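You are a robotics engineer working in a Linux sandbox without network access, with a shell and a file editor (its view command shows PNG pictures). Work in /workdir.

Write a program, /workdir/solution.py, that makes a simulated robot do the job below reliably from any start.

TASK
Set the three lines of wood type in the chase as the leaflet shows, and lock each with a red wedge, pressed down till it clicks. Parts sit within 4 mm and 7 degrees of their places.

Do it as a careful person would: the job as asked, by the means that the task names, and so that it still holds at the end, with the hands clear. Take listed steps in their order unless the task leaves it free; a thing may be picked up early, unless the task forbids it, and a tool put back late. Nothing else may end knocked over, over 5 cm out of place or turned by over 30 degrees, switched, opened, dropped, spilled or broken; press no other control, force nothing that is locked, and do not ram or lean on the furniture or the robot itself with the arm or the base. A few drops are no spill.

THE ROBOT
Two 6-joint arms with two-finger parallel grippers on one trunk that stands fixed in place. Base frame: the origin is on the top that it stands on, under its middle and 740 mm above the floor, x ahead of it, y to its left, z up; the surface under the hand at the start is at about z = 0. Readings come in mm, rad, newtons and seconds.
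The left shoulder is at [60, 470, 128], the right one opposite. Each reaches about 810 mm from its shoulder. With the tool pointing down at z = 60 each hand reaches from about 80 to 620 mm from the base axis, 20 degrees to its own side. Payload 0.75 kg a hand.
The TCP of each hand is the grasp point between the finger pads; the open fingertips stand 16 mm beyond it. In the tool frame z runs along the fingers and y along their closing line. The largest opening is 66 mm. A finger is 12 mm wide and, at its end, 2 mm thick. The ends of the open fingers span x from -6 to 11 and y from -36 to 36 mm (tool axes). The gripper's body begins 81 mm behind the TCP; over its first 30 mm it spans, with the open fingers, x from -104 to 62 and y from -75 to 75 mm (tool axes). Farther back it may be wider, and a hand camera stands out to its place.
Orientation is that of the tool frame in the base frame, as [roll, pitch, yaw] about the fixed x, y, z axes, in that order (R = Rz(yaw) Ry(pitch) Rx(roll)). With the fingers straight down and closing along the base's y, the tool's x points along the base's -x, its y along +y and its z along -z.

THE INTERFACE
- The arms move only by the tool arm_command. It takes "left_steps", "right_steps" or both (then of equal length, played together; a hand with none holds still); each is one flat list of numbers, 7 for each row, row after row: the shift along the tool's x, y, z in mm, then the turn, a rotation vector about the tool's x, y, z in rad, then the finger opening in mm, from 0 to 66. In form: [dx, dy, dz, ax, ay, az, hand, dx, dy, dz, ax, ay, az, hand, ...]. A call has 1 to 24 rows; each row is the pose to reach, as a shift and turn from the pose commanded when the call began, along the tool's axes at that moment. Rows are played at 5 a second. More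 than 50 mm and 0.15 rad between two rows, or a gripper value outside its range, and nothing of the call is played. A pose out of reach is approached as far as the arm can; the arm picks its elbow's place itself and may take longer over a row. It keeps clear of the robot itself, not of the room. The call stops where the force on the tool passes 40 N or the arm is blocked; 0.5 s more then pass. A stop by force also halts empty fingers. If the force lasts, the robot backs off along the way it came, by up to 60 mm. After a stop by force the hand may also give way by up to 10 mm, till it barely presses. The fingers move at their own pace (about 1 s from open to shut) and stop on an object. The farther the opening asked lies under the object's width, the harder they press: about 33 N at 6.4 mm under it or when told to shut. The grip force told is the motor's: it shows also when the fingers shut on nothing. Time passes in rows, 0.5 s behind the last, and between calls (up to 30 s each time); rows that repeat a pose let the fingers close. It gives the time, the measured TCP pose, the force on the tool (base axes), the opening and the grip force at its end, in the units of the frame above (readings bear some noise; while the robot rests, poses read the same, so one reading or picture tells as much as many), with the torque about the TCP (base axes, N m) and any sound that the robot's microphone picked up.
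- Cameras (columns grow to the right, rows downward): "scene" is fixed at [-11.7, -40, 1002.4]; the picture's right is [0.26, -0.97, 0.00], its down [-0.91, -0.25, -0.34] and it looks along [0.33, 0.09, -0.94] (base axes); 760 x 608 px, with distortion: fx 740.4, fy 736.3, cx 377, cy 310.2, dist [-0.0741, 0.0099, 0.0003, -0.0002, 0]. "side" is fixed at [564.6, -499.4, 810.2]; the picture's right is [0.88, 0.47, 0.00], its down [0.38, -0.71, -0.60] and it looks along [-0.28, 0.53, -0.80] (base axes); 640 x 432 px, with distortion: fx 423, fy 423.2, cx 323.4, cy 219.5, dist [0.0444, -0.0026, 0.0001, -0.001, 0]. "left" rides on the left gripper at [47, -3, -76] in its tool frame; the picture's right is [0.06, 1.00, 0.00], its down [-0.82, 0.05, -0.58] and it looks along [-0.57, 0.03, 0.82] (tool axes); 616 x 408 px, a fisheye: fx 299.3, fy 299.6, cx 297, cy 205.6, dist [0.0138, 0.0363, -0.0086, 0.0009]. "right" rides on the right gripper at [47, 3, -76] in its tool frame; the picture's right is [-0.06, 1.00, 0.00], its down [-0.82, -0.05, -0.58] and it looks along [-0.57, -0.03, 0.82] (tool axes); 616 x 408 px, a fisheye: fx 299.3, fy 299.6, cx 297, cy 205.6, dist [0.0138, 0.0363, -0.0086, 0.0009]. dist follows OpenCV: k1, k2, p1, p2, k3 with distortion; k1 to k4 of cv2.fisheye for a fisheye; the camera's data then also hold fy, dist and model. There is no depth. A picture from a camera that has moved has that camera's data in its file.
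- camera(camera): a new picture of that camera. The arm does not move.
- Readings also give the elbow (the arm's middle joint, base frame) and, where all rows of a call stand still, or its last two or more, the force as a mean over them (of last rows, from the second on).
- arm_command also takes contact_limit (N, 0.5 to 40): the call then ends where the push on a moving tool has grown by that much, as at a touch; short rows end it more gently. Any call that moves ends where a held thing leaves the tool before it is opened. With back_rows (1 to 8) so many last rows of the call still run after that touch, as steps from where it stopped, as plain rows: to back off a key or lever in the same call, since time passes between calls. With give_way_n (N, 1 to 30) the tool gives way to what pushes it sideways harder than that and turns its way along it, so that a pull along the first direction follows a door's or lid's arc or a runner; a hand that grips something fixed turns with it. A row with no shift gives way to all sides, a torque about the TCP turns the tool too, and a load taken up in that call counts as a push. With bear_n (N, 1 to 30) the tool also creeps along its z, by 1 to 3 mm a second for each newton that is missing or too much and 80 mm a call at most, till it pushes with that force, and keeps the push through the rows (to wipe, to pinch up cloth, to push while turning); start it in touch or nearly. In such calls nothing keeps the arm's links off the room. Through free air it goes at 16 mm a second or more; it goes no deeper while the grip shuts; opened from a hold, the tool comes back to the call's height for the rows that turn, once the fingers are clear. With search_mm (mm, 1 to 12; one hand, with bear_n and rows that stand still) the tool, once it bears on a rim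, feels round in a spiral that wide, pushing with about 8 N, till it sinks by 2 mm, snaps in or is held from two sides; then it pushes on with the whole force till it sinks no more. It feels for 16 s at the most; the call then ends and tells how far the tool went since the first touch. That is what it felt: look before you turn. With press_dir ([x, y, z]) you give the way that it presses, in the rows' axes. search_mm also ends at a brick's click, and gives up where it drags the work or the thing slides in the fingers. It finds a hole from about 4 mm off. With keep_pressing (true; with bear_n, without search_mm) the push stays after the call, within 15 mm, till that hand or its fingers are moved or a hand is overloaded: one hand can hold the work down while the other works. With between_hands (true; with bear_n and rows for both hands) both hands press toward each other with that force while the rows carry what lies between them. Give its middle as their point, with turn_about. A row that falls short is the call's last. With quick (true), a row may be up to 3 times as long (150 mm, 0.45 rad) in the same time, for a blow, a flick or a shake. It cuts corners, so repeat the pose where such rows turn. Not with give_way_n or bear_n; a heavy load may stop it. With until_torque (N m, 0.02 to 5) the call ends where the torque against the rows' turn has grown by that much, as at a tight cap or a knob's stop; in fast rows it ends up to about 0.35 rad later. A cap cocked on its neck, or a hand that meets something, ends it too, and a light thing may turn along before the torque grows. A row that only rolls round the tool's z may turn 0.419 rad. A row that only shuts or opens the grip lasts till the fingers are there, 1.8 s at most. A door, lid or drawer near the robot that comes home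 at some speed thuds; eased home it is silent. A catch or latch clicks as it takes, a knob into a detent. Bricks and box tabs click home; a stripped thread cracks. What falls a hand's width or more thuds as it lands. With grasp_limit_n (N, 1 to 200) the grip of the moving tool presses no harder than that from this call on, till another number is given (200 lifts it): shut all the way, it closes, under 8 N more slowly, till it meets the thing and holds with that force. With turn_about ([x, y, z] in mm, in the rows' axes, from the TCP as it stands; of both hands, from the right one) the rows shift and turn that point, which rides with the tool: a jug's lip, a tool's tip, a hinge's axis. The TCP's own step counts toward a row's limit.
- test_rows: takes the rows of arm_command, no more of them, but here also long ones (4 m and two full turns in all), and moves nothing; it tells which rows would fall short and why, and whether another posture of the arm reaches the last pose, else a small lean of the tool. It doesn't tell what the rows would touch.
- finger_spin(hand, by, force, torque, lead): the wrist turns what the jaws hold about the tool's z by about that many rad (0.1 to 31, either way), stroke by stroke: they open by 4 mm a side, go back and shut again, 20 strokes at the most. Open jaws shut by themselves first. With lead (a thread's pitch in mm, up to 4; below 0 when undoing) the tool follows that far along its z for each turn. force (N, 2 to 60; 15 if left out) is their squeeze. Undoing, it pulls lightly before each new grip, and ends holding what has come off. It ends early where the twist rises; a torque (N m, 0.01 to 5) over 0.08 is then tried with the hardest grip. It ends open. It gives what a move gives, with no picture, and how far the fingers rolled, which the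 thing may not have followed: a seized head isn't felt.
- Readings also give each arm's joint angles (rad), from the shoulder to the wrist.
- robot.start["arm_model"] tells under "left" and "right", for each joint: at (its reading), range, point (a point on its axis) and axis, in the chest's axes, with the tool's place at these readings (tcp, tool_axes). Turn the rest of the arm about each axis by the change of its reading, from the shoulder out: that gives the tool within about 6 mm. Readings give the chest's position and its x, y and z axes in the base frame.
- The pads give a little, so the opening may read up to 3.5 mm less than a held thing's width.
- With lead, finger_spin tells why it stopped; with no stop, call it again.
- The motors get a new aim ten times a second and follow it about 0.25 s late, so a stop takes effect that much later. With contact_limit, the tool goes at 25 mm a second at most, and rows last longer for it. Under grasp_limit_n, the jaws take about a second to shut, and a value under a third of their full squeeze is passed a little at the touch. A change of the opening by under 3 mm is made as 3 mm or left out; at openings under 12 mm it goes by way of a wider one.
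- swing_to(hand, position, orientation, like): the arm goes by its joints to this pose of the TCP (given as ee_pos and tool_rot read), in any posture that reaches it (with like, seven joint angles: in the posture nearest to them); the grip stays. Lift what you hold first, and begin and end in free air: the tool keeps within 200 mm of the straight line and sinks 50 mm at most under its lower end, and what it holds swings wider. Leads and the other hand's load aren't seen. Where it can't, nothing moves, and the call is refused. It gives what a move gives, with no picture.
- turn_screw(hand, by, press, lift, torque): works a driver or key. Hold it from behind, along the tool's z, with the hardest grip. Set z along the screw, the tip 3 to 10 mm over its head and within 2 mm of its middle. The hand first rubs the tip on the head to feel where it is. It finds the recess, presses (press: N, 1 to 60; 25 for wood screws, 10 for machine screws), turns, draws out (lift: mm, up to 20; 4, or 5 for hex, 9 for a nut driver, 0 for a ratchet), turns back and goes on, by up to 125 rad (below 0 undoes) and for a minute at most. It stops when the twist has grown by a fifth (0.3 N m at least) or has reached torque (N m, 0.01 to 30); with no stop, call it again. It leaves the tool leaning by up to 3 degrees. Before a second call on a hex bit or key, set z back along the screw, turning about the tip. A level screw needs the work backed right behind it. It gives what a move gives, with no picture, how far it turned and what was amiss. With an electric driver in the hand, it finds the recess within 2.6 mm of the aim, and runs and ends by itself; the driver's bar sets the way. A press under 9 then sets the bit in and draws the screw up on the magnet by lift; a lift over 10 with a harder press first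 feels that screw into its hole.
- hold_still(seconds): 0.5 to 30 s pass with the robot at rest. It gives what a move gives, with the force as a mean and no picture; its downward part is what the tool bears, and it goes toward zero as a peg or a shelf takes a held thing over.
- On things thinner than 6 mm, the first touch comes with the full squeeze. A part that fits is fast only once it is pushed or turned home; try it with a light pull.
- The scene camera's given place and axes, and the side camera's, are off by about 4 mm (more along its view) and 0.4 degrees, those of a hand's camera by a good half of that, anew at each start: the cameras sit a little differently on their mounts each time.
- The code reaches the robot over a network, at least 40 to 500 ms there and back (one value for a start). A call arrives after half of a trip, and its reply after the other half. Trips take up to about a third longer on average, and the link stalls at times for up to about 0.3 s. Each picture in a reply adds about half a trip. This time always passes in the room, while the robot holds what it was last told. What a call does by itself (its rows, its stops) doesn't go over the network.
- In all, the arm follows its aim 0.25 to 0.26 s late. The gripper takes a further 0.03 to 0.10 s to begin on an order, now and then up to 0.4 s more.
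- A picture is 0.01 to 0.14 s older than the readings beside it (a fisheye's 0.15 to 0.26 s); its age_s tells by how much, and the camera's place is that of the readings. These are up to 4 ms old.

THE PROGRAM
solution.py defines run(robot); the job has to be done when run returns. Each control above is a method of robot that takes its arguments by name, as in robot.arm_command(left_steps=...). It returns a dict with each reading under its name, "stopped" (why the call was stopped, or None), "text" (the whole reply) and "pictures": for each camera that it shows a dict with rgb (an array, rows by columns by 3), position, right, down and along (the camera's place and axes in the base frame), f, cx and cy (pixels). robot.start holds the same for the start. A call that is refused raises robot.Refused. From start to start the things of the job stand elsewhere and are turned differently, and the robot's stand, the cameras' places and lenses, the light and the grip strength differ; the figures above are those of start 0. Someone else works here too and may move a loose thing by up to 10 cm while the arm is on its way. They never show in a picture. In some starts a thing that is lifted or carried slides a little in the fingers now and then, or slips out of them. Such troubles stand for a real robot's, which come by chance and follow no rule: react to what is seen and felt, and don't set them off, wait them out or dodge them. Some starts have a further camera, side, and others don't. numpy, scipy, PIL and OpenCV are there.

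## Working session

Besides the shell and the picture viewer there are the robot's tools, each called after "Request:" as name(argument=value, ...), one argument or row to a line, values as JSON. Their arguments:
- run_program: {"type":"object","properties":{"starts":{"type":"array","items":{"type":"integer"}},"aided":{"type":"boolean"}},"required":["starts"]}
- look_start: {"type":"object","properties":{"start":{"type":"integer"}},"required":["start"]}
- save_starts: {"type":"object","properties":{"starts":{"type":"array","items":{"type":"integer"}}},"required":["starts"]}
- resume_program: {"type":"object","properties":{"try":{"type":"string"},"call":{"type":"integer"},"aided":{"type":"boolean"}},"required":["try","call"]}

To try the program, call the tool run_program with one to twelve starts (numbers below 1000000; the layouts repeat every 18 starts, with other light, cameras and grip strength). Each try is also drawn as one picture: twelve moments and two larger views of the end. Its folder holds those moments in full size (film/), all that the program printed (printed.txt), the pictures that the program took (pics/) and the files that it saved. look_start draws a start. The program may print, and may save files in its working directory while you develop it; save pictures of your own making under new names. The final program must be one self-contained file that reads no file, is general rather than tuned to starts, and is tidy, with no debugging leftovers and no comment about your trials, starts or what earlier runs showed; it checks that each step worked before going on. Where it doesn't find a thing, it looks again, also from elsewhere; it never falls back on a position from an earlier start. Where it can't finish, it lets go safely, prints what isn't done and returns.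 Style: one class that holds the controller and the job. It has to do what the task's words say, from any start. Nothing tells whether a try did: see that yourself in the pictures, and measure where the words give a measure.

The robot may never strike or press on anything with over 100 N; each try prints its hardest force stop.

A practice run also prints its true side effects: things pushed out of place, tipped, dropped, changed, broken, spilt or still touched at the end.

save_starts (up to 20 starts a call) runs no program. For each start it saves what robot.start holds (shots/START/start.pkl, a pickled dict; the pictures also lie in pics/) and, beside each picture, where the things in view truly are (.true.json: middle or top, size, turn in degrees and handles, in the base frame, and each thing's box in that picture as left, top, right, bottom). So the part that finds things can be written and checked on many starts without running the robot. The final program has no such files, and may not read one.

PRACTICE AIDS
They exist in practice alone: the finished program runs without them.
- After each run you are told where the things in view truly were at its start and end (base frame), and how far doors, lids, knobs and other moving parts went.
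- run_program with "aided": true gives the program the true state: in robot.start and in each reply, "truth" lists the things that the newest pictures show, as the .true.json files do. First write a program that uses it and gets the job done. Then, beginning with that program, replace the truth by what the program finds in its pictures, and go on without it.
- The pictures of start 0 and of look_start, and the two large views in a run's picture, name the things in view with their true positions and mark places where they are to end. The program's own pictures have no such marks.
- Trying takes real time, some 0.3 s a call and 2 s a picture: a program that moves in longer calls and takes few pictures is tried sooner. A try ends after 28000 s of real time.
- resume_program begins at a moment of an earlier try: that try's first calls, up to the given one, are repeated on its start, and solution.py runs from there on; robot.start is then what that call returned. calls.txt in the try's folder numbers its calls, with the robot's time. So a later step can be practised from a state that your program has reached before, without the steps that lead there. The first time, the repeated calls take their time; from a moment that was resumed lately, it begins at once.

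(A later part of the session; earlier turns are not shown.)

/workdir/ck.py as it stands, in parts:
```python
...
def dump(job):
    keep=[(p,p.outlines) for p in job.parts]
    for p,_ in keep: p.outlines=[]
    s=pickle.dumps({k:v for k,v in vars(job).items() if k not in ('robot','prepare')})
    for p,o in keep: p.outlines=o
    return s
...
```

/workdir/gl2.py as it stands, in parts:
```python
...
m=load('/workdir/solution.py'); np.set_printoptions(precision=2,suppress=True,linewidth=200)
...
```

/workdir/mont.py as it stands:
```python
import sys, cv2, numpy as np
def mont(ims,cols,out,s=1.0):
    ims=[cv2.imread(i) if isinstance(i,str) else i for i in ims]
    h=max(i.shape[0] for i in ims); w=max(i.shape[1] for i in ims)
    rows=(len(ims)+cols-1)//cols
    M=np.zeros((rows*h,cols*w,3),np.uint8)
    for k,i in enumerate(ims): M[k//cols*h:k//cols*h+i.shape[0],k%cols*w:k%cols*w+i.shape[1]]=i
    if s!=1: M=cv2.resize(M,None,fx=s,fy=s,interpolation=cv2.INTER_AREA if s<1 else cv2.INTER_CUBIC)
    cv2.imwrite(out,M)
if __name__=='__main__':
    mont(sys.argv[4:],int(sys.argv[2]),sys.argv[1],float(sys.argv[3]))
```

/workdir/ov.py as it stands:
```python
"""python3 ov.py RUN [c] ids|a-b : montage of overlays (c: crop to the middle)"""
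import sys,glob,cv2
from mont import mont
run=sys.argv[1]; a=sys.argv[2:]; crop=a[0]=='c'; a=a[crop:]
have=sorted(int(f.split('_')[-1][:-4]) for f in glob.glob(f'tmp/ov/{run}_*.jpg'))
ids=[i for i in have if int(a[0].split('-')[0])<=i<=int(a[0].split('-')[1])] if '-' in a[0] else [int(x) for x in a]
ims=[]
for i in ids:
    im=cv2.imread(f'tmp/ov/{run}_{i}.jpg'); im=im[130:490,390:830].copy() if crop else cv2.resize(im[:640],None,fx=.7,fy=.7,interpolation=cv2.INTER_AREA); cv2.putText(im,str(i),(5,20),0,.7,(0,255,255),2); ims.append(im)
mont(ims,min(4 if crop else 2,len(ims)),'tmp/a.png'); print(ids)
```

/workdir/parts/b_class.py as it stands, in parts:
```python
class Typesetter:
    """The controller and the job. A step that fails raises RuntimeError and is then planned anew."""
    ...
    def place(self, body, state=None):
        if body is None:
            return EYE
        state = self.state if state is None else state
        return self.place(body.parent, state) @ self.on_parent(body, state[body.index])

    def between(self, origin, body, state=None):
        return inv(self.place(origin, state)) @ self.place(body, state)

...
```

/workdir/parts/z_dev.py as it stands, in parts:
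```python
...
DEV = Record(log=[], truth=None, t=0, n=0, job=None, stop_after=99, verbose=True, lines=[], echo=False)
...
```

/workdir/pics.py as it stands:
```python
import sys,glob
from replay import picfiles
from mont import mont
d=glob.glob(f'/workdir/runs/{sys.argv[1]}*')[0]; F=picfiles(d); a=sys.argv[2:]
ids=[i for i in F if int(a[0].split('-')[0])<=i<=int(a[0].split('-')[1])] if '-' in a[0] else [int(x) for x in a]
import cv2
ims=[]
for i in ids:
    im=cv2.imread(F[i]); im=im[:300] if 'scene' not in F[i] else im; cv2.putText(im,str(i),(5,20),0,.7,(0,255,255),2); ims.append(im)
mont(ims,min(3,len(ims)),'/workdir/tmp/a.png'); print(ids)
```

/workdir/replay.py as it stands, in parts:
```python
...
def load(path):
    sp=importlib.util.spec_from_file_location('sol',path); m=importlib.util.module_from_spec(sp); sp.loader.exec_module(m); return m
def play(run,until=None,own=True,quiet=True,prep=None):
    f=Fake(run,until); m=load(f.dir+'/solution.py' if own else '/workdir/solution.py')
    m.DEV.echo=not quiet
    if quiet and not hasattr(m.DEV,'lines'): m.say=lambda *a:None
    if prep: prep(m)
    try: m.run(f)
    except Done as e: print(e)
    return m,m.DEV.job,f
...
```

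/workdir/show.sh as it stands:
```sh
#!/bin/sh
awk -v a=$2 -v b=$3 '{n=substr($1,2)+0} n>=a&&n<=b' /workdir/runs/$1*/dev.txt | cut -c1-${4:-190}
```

View /workdir/runs/015_start124/film.png

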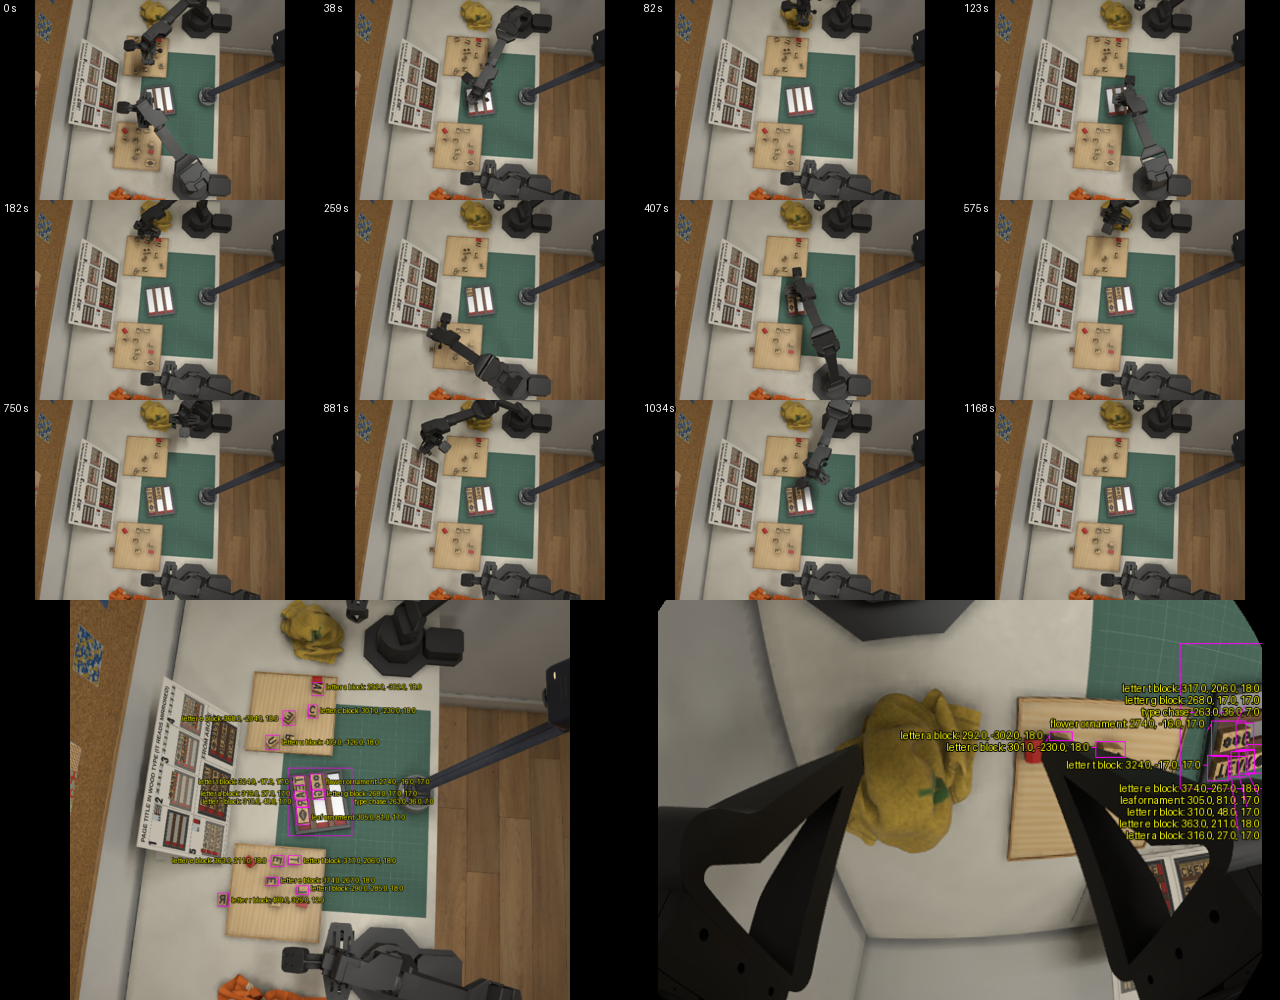

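```bash
cd /workdir; ./show.sh 015_start124 52 76 130; python3 - <<'E'
import pickle,numpy as np
L=pickle.load(open('runs/015_start124/log.pkl','rb'))
for n in (235,237,238,257): print(n, L[n][2]['right_joint angles'], L[n][2]['right_elbow'])
import glob
for d in sorted(glob.glob('runs/01[45]*')):
    L=pickle.load(open(d+'/log.pkl','rb'))
    print(d, [min(r[a+'_elbow'][0] for _,_,r in L if a+'_elbow' in r) for a in ('left','right')], [min(r[a+'_joint angles'][1] for _,_,r in L if a+'_elbow' in r) for a in ('left','right')])
E
```

```text
[53 127s]     travel l [191. 142. 180.] err [-0.6 -0.5 -0.1]
[54 127s]     look l chase  miss: dtool [ 0.1  1.8 -1.1  0.   0.2  0.1] 
[55 131s]     travel l [271. 142. 180.] err [ 0.4  0.6 -1.7]
[56 131s]     look l chase wT miss: dtool [-0.3 -0.5  0.5  0.1 -0.1 -0. ] 
[57 136s]     travel l [351. 142. 180.] err [-0.3  1.7  0. ]
[58 136s]     look l chase TAEGE miss: dtool [-0.2 -0.3 -0.1  0.2  0.1 -0. ] 
[59 141s]     travel l [430. 142. 180.] err [0.6 1.1 0.1]
[60 141s]     look l  AEGEw miss: dtool [ 0.6 -0.1  0.1  0.   0.1 -0.1] 
[61 146s]     travel l [473. 142. 175.] err [-0.2 -1.2  2.4]
[62 146s]     look l  AR miss: dtool [ 0.2 -0.1 -0.1 -0.   0.  -0.1] 
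[63 150s]     travel l [510. 372. 180.] err [-0.  -0.1 -3.1]
[64 150s]     look l  R miss: dtool [-0.3 -1.1 -0.9  0.1 -0.1  0. ] 
[65 156s]     travel l [430. 372. 180.] err [-0.1 -0.  -3.1]
[66 156s]     look l  AEERw miss: dtool [ 0.2  0.4 -0.5  0.3  0.  -0.4] 
[67 161s]     travel l [350. 372. 180.] err [-0.6  0.5 -0.7]
[68 161s]     look l  TEGERF miss: dtool [-0.9 -0.3  0.   0.   0.2 -0. ] 
[69 166s]     travel l [270. 372. 180.] err [ 0.  -0.1 -1. ]
[70 166s]     look l chase TGFwl miss: dtool [ 0.  -0.4  0.1  0.2  0.   0. ] 
[71 170s]     travel l [191. 372. 180.] err [ 0.3  0.5 -1.1]
[72 170s]     look l  wl miss: dtool [-0.1 -0.2  0.1  0.1 -0.   0. ] 
[72 170s] FILL 1 T
[72 170s]   pick right T [ 364. -321.   17.] up 1.0 lean 0
[73 175s]     travel l [200. 430. 250.] err [-0.1  1.1 -0.2]
[75 182s]     travel r [ 363. -324.   58.] err [-0.3 -1.1  1.4]
[76 182s]     look r  TE miss: dtool [-0.2  0.3 -0.6 -0.1  0.   0.1] 
235 [0.691, -0.433, 0.0, 2.155, 0.019, 1.428, -0.489] [5.0, -515.9, 425.0]
237 [0.929, -0.581, 0.0, 2.234, 0.014, 1.504, -0.237] [-8.9, -561.8, 412.0]
238 [0.929, -0.581, 0.0, 2.201, 0.014, 1.534, -0.234] [-8.9, -561.8, 412.0]
257 [0.934, -0.579, 0.0, 2.232, 0.014, 1.499, -0.628] [-7.9, -562.0, 412.0]
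runs/014_start114 [-93.1, -86.1] [-0.74, -0.705]
runs/014_start115 [-85.0, -88.1] [-0.707, -0.716]
runs/014_start116 [-89.0, -83.2] [-0.726, -0.703]
runs/014_start118 [-87.0, -83.9] [-0.716, -0.71]
runs/014_start119 [-85.0, -90.0] [-0.709, -0.719]
runs/014_start120 [-86.1, -90.0] [-0.71, -0.717]
runs/015_start117 [-87.1, -87.3] [-0.714, -0.716]
runs/015_start121 [-86.1, -86.1] [-0.714, -0.71]
runs/015_start122 [-85.8, -109.1] [-0.712, -0.803]
runs/015_start123 [-84.9, -86.1] [-0.71, -0.712]
runs/015_start124 [-87.1, -85.1] [-0.716, -0.714]
runs/015_start125 [-85.9, -84.0] [-0.712, -0.705]
runs/015_start126 [-87.0, -85.2] [-0.719, -0.71]
runs/015_start127 [-84.9, -90.0] [-0.707, -0.721]
runs/015_start130 [-83.8, -84.1] [-0.705, -0.709]
runs/015_start131 [-87.0, -87.1] [-0.716, -0.723]
```

View /workdir/runs/015_start122/film.png

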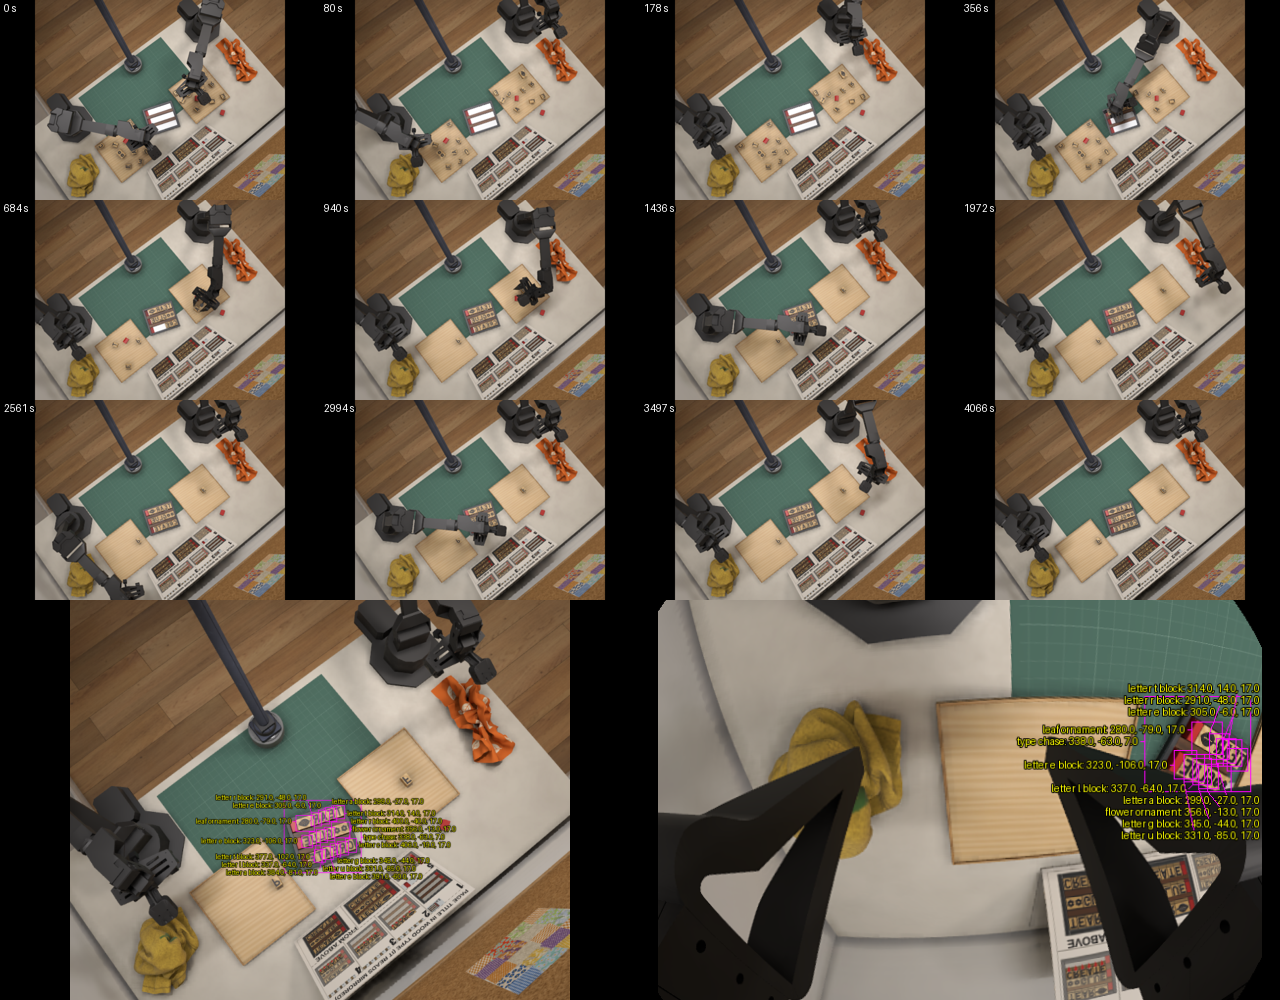

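```bash
cd /workdir; python3 pics.py 015_start124 56 58 68 70 ; cp tmp/a.png tmp/b.png; ./show.sh 015_start122 52 74 130 | grep look;  python3 pics.py 015_start122 60 62 64 498 701 748; cat tmp/ck131.log | tail -3; ls tmp/ov | grep -c 131
```

```text
[56, 58, 68, 70]
[54 134s]     look l chase lGET miss: dtool [ 3.8 -0.7 -2.   0.1  0.3 -0. ] 
[56 138s]     look l chase lGETwRAF miss: dtool [ 0.4  1.  -0.4 -0.1  0.1  0. ] 
[58 143s]     look l chase GETwRAFE miss: dtool [-0.6  0.7 -0.2 -0.1  0.2 -0. ] 
[60 148s]     look l chase wRAFEL miss: dtool [-0.4  0.7 -0.1 -0.   0.1  0.1] 
[62 152s]     look l  EL miss: dtool [ 0.1  0.2 -0.2 -0.1  0.  -0. ] 
[64 156s]     look l   miss: dtool [-0. -0.  0. -0.  0. -0.] 
[66 161s]     look l  wEL miss: dtool [-0.   0.5  0.6 -0.3  0.   0.1] 
[68 167s]     look l  GwRFE miss: dtool [-0.5 -0.  -0.1 -0.1  0.   0.1] 
[70 173s]     look l  l miss: dtool [-0.3 -0.1  0.1  0.  -0.1 -0. ] 
[72 178s]     look l  l miss: dtool [ 0.1 -0.3  0.2  0.1  0.   0. ] 
[74 184s]     look l chase TAw miss: dtool [ 0.4 -0.7 -1.2 -0.3  0.1 -0.2] 
[60, 62, 64, 498, 701, 748]
38
```

View /workdir/tmp/a.png

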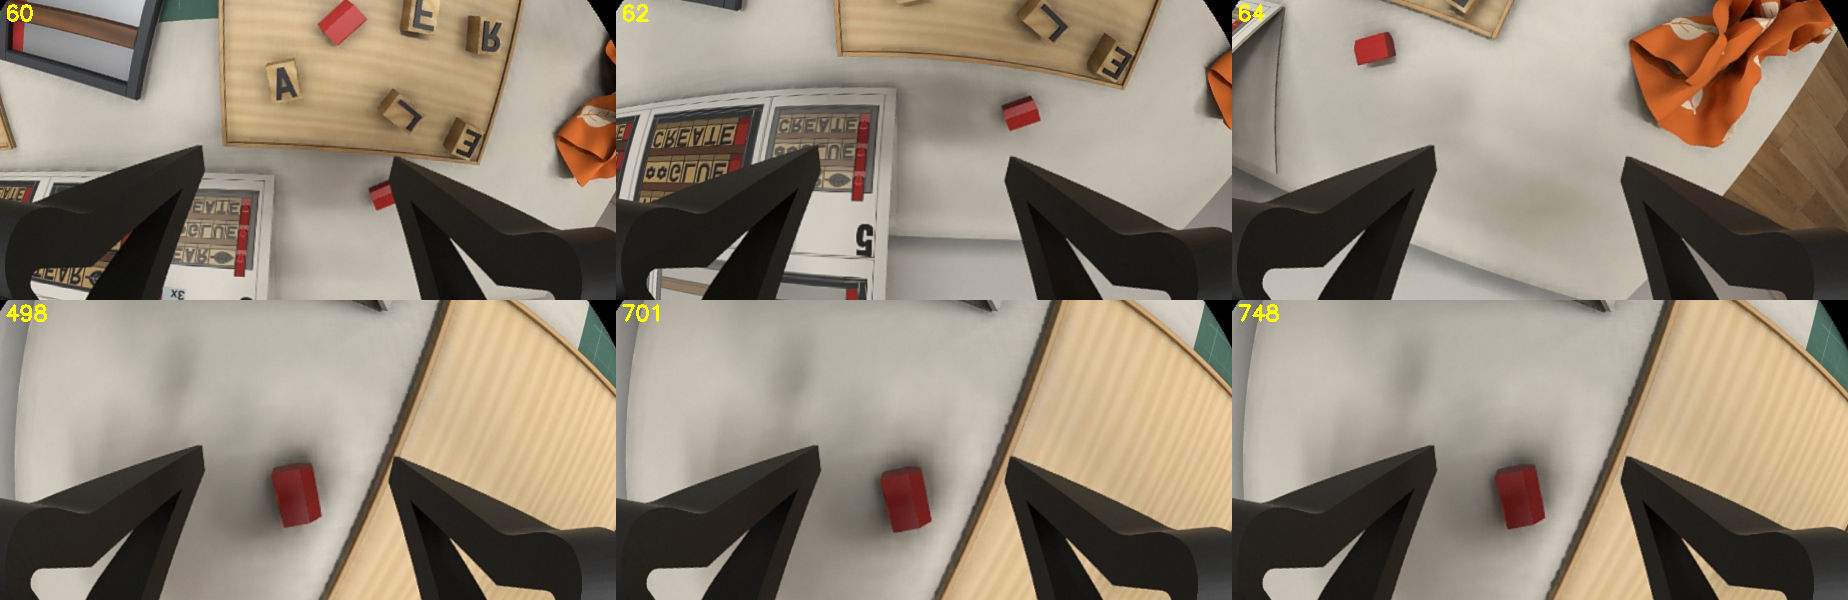

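View /workdir/tmp/b.png

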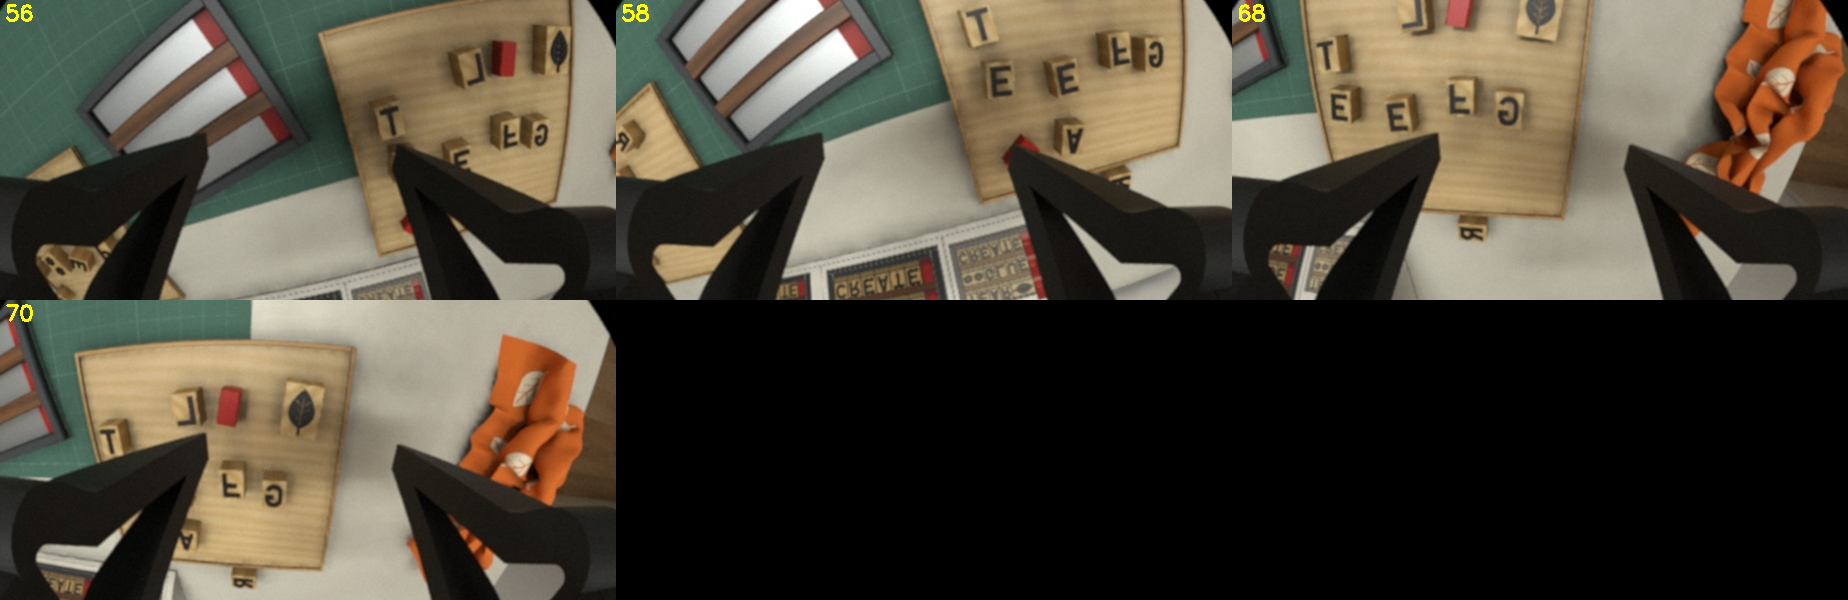

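```bash
cd /workdir; sleep 100; ls tmp/ov | grep 131 | tr '\n' ' '; cat tmp/ck131.log | tail -3; cat t6.py dbg.py replay.py cal.py
```

```text
008_start3_131.jpg 013_start112_131.jpg 014_start118_131.jpg 015_start131_10.jpg 015_start131_103.jpg 015_start131_105.jpg 015_start131_112.jpg 015_start131_114.jpg 015_start131_118.jpg 015_start131_120.jpg 015_start131_127.jpg 015_start131_129.jpg 015_start131_13.jpg 015_start131_133.jpg 015_start131_135.jpg 015_start131_142.jpg 015_start131_145.jpg 015_start131_151.jpg 015_start131_157.jpg 015_start131_16.jpg 015_start131_162.jpg 015_start131_165.jpg 015_start131_167.jpg 015_start131_169.jpg 015_start131_172.jpg 015_start131_176.jpg 015_start131_178.jpg 015_start131_18.jpg 015_start131_185.jpg 015_start131_189.jpg 015_start131_195.jpg 015_start131_197.jpg 015_start131_20.jpg 015_start131_205.jpg 015_start131_208.jpg 015_start131_210.jpg 015_start131_215.jpg 015_start131_217.jpg 015_start131_22.jpg 015_start131_224.jpg 015_start131_229.jpg 015_start131_231.jpg 015_start131_233.jpg 015_start131_235.jpg 015_start131_239.jpg 015_start131_24.jpg 015_start131_242.jpg 015_start131_244.jpg 015_start131_246.jpg 015_start131_248.jpg 015_start131_250.jpg 015_start131_252.jpg 015_start131_255.jpg 015_start131_257.jpg 015_start131_259.jpg 015_start131_26.jpg 015_start131_261.jpg 015_start131_263.jpg 015_start131_266.jpg 015_start131_268.jpg 015_start131_270.jpg 015_start131_272.jpg 015_start131_274.jpg 015_start131_276.jpg 015_start131_278.jpg 015_start131_28.jpg 015_start131_280.jpg 015_start131_282.jpg 015_start131_284.jpg 015_start131_286.jpg 015_start131_288.jpg 015_start131_290.jpg 015_start131_294.jpg 015_start131_298.jpg 015_start131_30.jpg 015_start131_301.jpg 015_start131_303.jpg 015_start131_305.jpg 015_start131_307.jpg 015_start131_309.jpg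 015_start131_312.jpg 015_start131_314.jpg 015_start131_316.jpg 015_start131_318.jpg 015_start131_32.jpg 015_start131_320.jpg 015_start131_322.jpg 015_start131_324.jpg 015_start131_326.jpg 015_start131_328.jpg 015_start131_330.jpg 015_start131_333.jpg 015_start131_335.jpg 015_start131_337.jpg 015_start131_339.jpg 015_start131_34.jpg 015_start131_341.jpg 015_start131_343.jpg 015_start131_345.jpg 015_start131_347.jpg 015_start131_349.jpg 015_start131_351.jpg 015_start131_355.jpg 015_start131_357.jpg 015_start131_359.jpg 015_start131_36.jpg 015_start131_361.jpg 015_start131_363.jpg 015_start131_41.jpg 015_start131_43.jpg 015_start131_46.jpg 015_start131_49.jpg 015_start131_52.jpg 015_start131_55.jpg 015_start131_57.jpg 015_start131_59.jpg 015_start131_6.jpg 015_start131_61.jpg 015_start131_63.jpg 015_start131_65.jpg 015_start131_67.jpg 015_start131_69.jpg 015_start131_71.jpg 015_start131_73.jpg 015_start131_77.jpg 015_start131_8.jpg 015_start131_83.jpg 015_start131_85.jpg 015_start131_93.jpg 015_start131_98.jpg import sys,numpy as np,cv2
from replay import play
from mont import mont
def draw(m,job,arm,img):
    view=m.make_view(img); im=np.ascontiguousarray(img['rgb'][...,::-1]); im=cv2.resize(im,None,fx=2,fy=2)
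    for p in job.parts:
        F=job.between(arm.camera,p)
        if F[2,3]<10 or np.linalg.norm(F[:3,3])>330: continue
        C=m.corners_of(p.kind); px=m.project(view,F,C)*2+.5
        for i in range(len(C)):
            for j in range(i):
                if ((abs(C[i]-C[j])>1e-6).sum()==1 and not (p.kind=='wedge' and C[i,0]!=C[j,0] and i%3==1)) or (p.kind=='wedge' and i%3==2 and j==i-1): cv2.line(im,tuple(px[i].round().astype(int)),tuple(px[j].round().astype(int)),(0,255,0) if p.sighted else (0,0,255),1)
        cv2.putText(im,p.kind[:2],tuple(px[0].astype(int)),0,.5,(255,255,0),1)
    E=m.chase_edges(job.between(job.chase,arm.camera)[:3,3])
    for q in m.project(view,job.between(arm.camera,job.chase),E[:,:3])*2+.5: cv2.circle(im,tuple(q.round().astype(int)),1,(255,255,0),-1)
    for q in m.project(view,job.between(arm.camera,arm.tool),m.finger_edges(arm.width)[:,:3])*2+.5: cv2.circle(im,tuple(q.round().astype(int)),1,(0,255,255),-1)
    return im
def overlay(run,ids,own=True,crop=(0,520,250,950),hook=None,cols=3):
    ims=[]
    def prep(m):
        f=m.Typesetter.look
        def g(self,arm,**k):
            v=f(self,arm,**k)
            if m.DEV.n in ids:
                pic=self.robot.r.get(m.DEV.n)['pictures'][arm.name]
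                im=draw(m,self,arm,pic)[crop[0]:crop[1],crop[2]:crop[3]].copy(); cv2.putText(im,str(m.DEV.n),(5,20),0,.7,(0,255,255),2); ims.append(im)
                if hook: hook(m,self,arm,v)
            return v
        m.Typesetter.look=g
    r=play(run,max(ids),own,True,prep)
    mont(ims,min(cols,len(ims)),'/workdir/tmp/a.png'); return r
if __name__=='__main__':
    def hook(m,job,arm,v):
        if arm.held:
            p=arm.held; face=job.between(arm.camera,p)@m.shift(0,0,m.FACE)
            s,_,f=m.search_glyphs(v,face,(p.kind,),8,(-.12,0,.12))[0]; a=m.align_glyph(v,f,p.kind)
            print(m.DEV.n,p.kind,'search',s,m.twist_of(m.inv(face)@f),'align',a.score,'mount',job.state[arm.camera.index][:3],job.between(arm.tool,p)[:3,3])
    overlay(sys.argv[1],[int(a) for a in sys.argv[2:]],hook=hook)
import pickle,glob,numpy as np,cv2
from replay import Fake,load,Done
def restore(run,n,path='/workdir/solution.py'):
    m=load(path); f=Fake(run); f.i=n; job=m.Typesetter.__new__(m.Typesetter); vars(job).update(pickle.load(open(f'/workdir/tmp/ck/{run}_{n}.pkl','rb'))); job.robot=m._Rec(f); m.DEV.log=[0]*(n+1); m.DEV.n=n; m.DEV.job=job; m.DEV.echo=True; m.DEV.last=f.L[n-1][2]
    return m,job,f
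"""python3 replay.py RUN [own] : replays a logged run through solution.py (own: the run's own copy)"""
import sys, pickle, glob, cv2, numpy as np, importlib.util
class Done(BaseException): pass
def picfiles(d):
    lines=[l.split() for l in open(d+'/calls.txt') if l[0].isdigit()]; off=len(lines)-len(pickle.load(open(d+'/log.pkl','rb')))+1
    calls=[int(l[0])-off for l in lines if l[-1]=='camera' and int(l[0])>off]
    fs=sorted((f for f in glob.glob(d+'/pics/*.png') if '/000_' not in f),key=lambda f:int(f.split('/')[-1].split('_')[0]))
    return dict(zip(calls[::-1],fs[::-1]))
class Fake:
    replay=1
    class Refused(Exception): pass
    def __init__(s,run,until=None):
        s.dir=glob.glob(f'/workdir/runs/{run}*')[0]; s.L=pickle.load(open(s.dir+'/log.pkl','rb')); s.i=0; s.files=picfiles(s.dir); s.start=s.get(0); s.until=until
    def get(s,i):
        r=dict(s.L[i][2]); r['pictures']={n:dict(p,rgb=cv2.imread(s.files[i] if i else f'{s.dir}/pics/000_{n}.png' if glob.glob(f'{s.dir}/pics/000_{n}.png') else min(s.files.values()))[...,::-1].copy()) for n,p in r['pictures'].items()}
        return r
    def __getattr__(s,name):
        def f(**k):
            s.i+=1
            if s.i>=len(s.L) or (s.until and s.i>s.until): raise Done('end')
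            if s.L[s.i][0]!=name or set(k)!=set(s.L[s.i][1]): raise Done(f'diverged at {s.i}: {name} vs {s.L[s.i][0]}')
            return s.get(s.i)
        return f
def load(path):
    sp=importlib.util.spec_from_file_location('sol',path); m=importlib.util.module_from_spec(sp); sp.loader.exec_module(m); return m
def play(run,until=None,own=True,quiet=True,prep=None):
    f=Fake(run,until); m=load(f.dir+'/solution.py' if own else '/workdir/solution.py')
    m.DEV.echo=not quiet
    if quiet and not hasattr(m.DEV,'lines'): m.say=lambda *a:None
    if prep: prep(m)
    try: m.run(f)
    except Done as e: print(e)
    return m,m.DEV.job,f
if __name__=='__main__':
    play(sys.argv[1],own=len(sys.argv)>2,quiet=False)
"""python3 cal.py RUN... : feeds the logged calibration and survey pictures to the current code"""
import sys,re,numpy as np
from replay import Fake,load
def feed(run,path='/workdir/solution.py',verbose=True):
    m=load(path); f=Fake(run); job=m.Typesetter(m._Rec(f)); m.DEV.job=job; m.DEV.echo=verbose
    txt=open(f.dir+'/dev.txt').read(); ends=[int(x) for x in re.findall(r'\[(\d+) \d+s\] calibrated',txt)]; last=int(re.search(r'\[(\d+) \d+s\] FILL',txt).group(1))
    seen={'left':0,'right':0}
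    while f.i<last:
        name,k,r=f.L[f.i+1]; m.DEV.n=f.i
        if name=='arm_command':
            arm=[a for a in job.arms if a.name+'_steps' in k][0]; f.i+=1; m.DEV.log.append(0)
            job.note_pose(arm,job.read_pose(r,arm.name)); arm.width=r[arm.name+'_gripper_width']
        elif k['camera'] in('scene','side'): job.find_chase()
        else:
            arm=[a for a in job.arms if a.name==k['camera']][0]; seen[arm.name]+=1
            if seen[arm.name]==1: job.take_picture(arm)
            else: job.look(arm,sweep=0 if arm.calibrated else 64)
            if f.i in ends: arm.calibrated=True; m.say('calibrated',job.state[arm.camera.index][:3],job.state[arm.links.index][:6]*1e3)
    print(run,' '.join('%s:%.0f'%(p.kind[:2],m.underside(p.kind,job.place(p))) for p in sorted(job.parts,key=lambda p:p.kind)))
    return m,job
if __name__=='__main__':
    for r in sys.argv[1:]: feed(r)
```

```bash
cd /workdir; pkill -f "ck.py 015_start131"; python3 ov.py 015_start131 205 215 217 224
```

```text
[205, 215, 217, 224]
```

View /workdir/tmp/a.png

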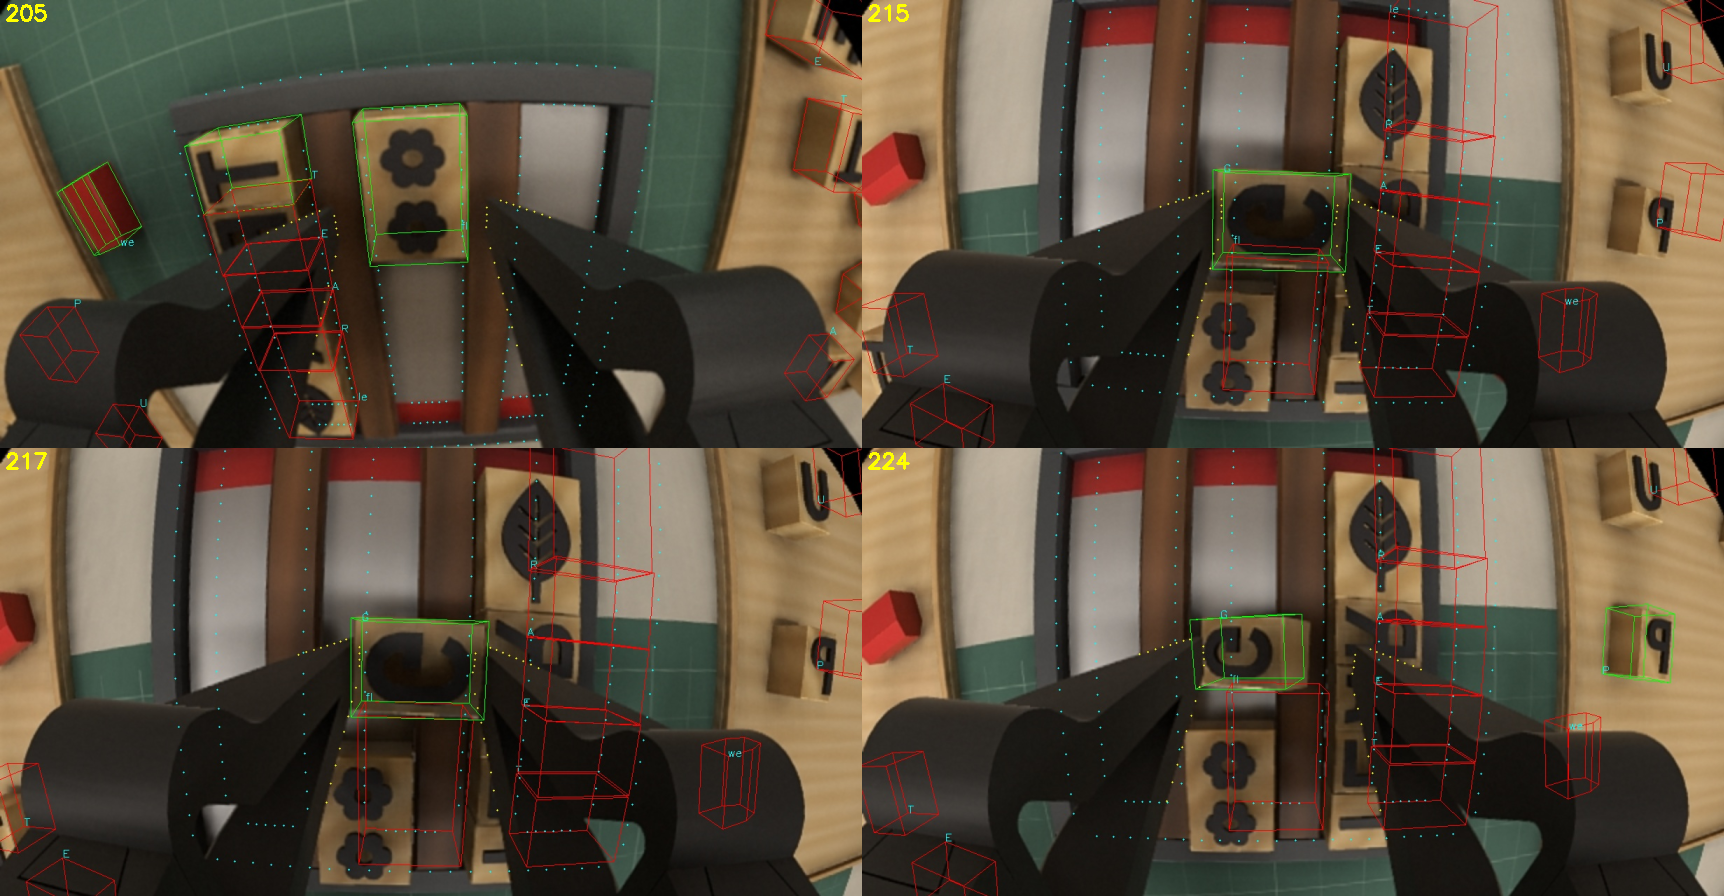

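```bash
cd /workdir; ./show.sh 015_start131 37 62 130 | grep -v travel; ./show.sh 015_start131 138 150 150;  python3 ov.py 015_start131 41 43 46 49 52 55
```

```text
[41 106s]     look l chase  miss: dtool [ 2.4 -9.6 -4.8  3.  -2.5  5.3] 
[43 111s]     look l chase R miss:w dtool [1.8 1.9 4.2 0.9 1.4 0.3] 
[46 118s]     look l chase  miss: dtool [-29.3   0.   -1.7   1.8  -2.7   0.2] 
[49 128s]     look l chase  miss:w dtool [-5.7  6.4 -1.  -0.8 -0.9  0.3] 
[52 136s]     look l   miss:wR dtool [-0.  0.  0. -0. -0. -0.] 
[52 136s] calibrated left fingers 4 mount [ 0.4  2.9 -2.6] off [ 71.2  10.   -7.8 -55.9 -29.2  96.6]
[55 146s]     look l chase ETL miss: dtool [ 8.   0.7 -0.6  0.   0.9 -0. ] 
[57 151s]     look l chase ETLwlRAG miss: dtool [ 1.4 -1.3 -1.1  0.6  0.1  0.4] 
[59 156s]     look l chase TLwAGwF miss: dtool [-1.4 -3.6  0.4  0.2  0.2  0.2] 
[61 162s]     look l chase wAGwE miss: dtool [ 0.1 -3.4 -0.6  0.1  0.2  0.3] 
[138 336s]     move T err [ 1.6 -0.4  1.1] F [ 8.2  7.  -1.4] w 28.9
[141 340s]     move  err [-0.3  0.8 -0.3] F [-0.8 -1.2 -4.6] w 37.9
[142 340s]     look r chase RPAE miss: dtool [-0.2  0.1  0.3 -0.   0.1 -0. ] 
[142 340s]   placed R [-1.2  0.3 -0.3  0.4  0.2 -1.3] True chase [369.7 -58.6] 175.1
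[142 340s] FILL 1 leaf
[142 340s]   pick left leaf [299. 285.  17.] up 1.0 lean 0
[143 347s]     travel r [ 200. -430.  250.] err [-0.1 -1.5  0.5]
[144 351s]     travel l [302. 285.  58.] err [-1.3 -0.1 -0.6]
[145 351s]     look l  lw miss:E dtool [-0.3 -0.5  1.1  0.   0.1  0. ] 
[146 353s]     move  err [-0.5  1.8 -1.7] F [ 1.4 -1.2  2.5] w 42.0
[147 355s]   held w 28.9 [ 0.5 -0.   2.3  0.   0.3 -0. ]
[147 355s]   put_down [242. -34.  12.] up 1.0 lean 0
[150 367s]     travel l [239. -34.  61.] err [-0.  -0.2 -3.1]
[41, 43, 46, 49, 52, 55]
```

View /workdir/tmp/a.png

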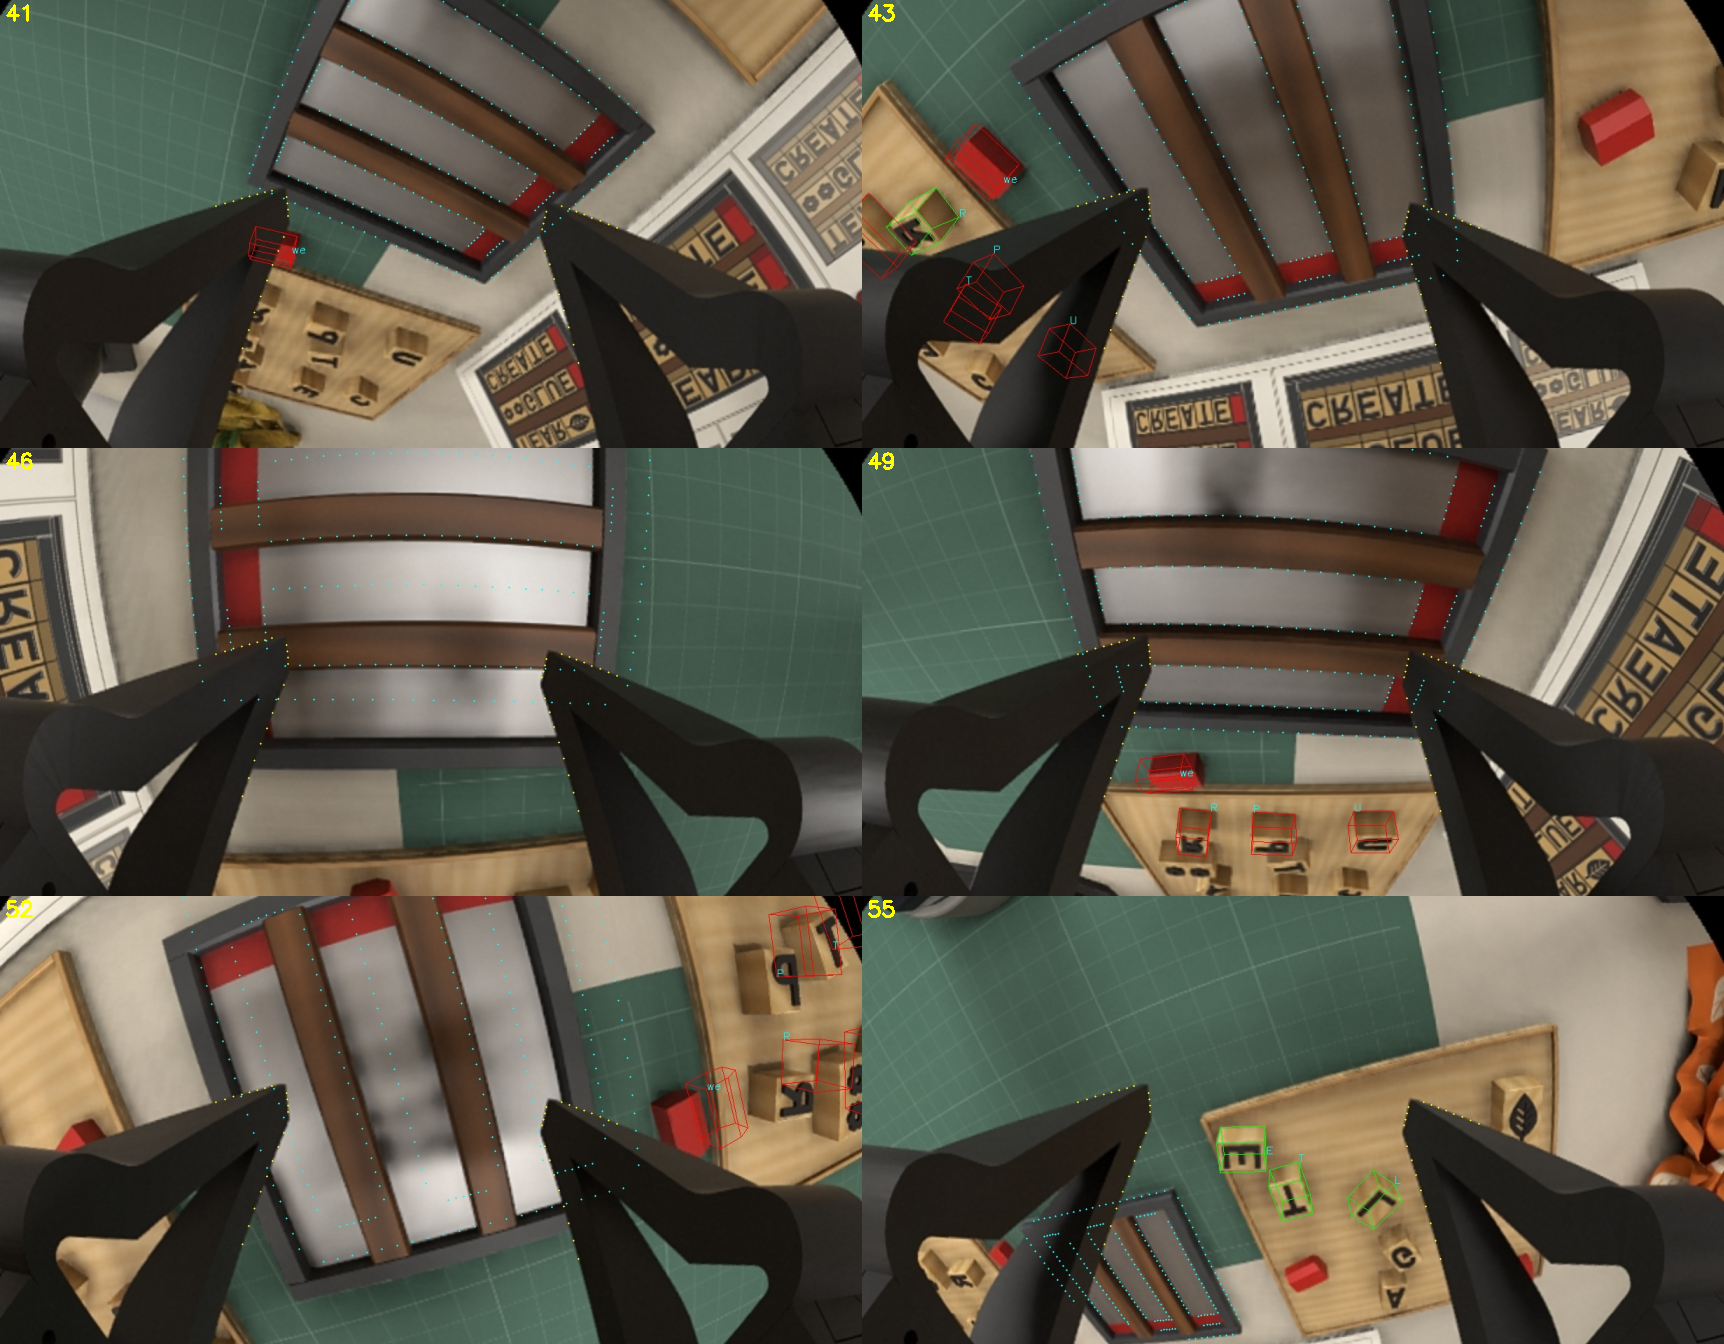

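```bash
cd /workdir; ls -la tmp/looks; cat gl2.py; cat > ck2.py <<'E'
"""python3 ck2.py RUN [until]: replays with the run's own code and saves only the looks"""
import sys,pickle
from replay import play
def main(run,until):
    LOOKS=[]
    def prep(m):
        h=m.Typesetter.look
        def look(self,arm,*a,**k):
            v=h(self,arm,*a,**k)
            LOOKS.append(dict(n=m.DEV.n,arm=arm.name,width=arm.width,tool=self.between(arm.camera,arm.tool),eye=self.place(arm.camera),chase=self.between(arm.camera,self.chase),chase_seen=self.chase.sighted,
                parts=[dict(kind=p.kind,F=self.between(arm.camera,p),sighted=p.sighted,expected=p.expected,held=p is arm.held,inchase=p.parent is self.chase,tracked=p.tracked) for p in self.parts]))
            return v
        m.Typesetter.look=look
    play(run,until,True,True,prep); pickle.dump(LOOKS,open(f'tmp/looks/{run}.pkl','wb'))
main(sys.argv[1],int(sys.argv[2]) if len(sys.argv)>2 else None)
E
(python3 ck2.py 015_start131 240; python3 ck2.py 015_start124 236; python3 ck2.py 015_start117; python3 ck2.py 015_start125) > tmp/l1.log 2>&1 &
(python3 ck2.py 015_start122 500; python3 ck2.py 015_start121) > tmp/l2.log 2>&1 &
sleep 420; cat tmp/l1.log tmp/l2.log; ls tmp/looks
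```

```text
total 3120
drwxr-xr-x 2 agent agent   4096 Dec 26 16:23 .
drwxr-xr-x 5 agent agent   4096 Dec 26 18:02 ..
-rw-r--r-- 1 agent agent 528410 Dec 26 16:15 014_start114.pkl
-rw-r--r-- 1 agent agent 400757 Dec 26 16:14 014_start115.pkl
-rw-r--r-- 1 agent agent 509551 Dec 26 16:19 014_start116.pkl
-rw-r--r-- 1 agent agent 531300 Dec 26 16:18 014_start118.pkl
-rw-r--r-- 1 agent agent 627212 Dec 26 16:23 014_start119.pkl
-rw-r--r-- 1 agent agent 576784 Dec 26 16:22 014_start120.pkl
from gl import *
m=load('/workdir/solution.py'); np.set_printoptions(precision=2,suppress=True,linewidth=200)
W=((1,3),); rows=[]; rng=np.random.default_rng(0)
for run in RUNS+['013_start112'][:0]:
    for L,v,p in looks(run,m,lambda L,p:p['kind']!='wedge' and (p['held'] and rng.random()<.6 or (p['sighted'] and rng.random()<(.7 if norm(p['F'][:3,3])<135 else .1)))):
        face=p['F']@m.shift(0,0,m.FACE); r,g,b=np.moveaxis(v.image,-1,0); out=[]
        for a,c in W:
            v.wood=(a*np.log(r+10)+c*(r-b)/(r+b+20))*2/(a+c)*(1+.15*(c-1)*(a>0))
            s,_,f=m.search_glyphs(v,face,(p['kind'],),5,(0,))[0]; al=m.align_glyph(v,f,p['kind'])
            off=(al.pixels-m.project(v,p['F'],al.points)).mean(0)/m.pixels_per_mm(v,face)
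            rival=0
            if p['kind'] in 'EFPRCGLT':
                k2={'E':'F','F':'E','P':'R','R':'P','C':'G','G':'C','L':'E','T':'E'}[p['kind']]; rival=m.align_glyph(v,m.search_glyphs(v,face,(k2,),5,(0,))[0][2],k2).score
            out.append((s,al.score,rival,*off))
        rows.append((run,L['n'],p['kind'],p['held'],norm(p['F'][:3,3]),out))
pickle.dump(rows,open('tmp/gl2.pkl','wb'))
O=np.array([r[-1] for r in rows]); near=np.array([r[4]<140 for r in rows]); orn=np.array([len(r[2])>1 for r in rows])
for name,sel in (('near letters',near&~orn),('near orn',near&orn),('far',~near)):
    print(name,sel.sum())
    for i,w in enumerate(W):
        o=O[sel,i]; k=o[:,2]>0
        print(' ',w,'search',np.percentile(o[:,0],(0,5,50)),'align',np.percentile(o[:,1],(0,2,10,50)),'margin',np.percentile((o[:,1]-o[:,2])[k],(0,5,50)) if k.any() else '', 'off',np.median(o[:,3:],0),np.std(o[:,3:],0))
end
end
diverged at 295: arm_command vs camera
[507 1148s] END done 19 cpu 222 troubles 0
014_start114.pkl
014_start115.pkl
014_start116.pkl
014_start118.pkl
014_start119.pkl
014_start120.pkl
015_start121.pkl
015_start122.pkl
015_start124.pkl
015_start131.pkl
```

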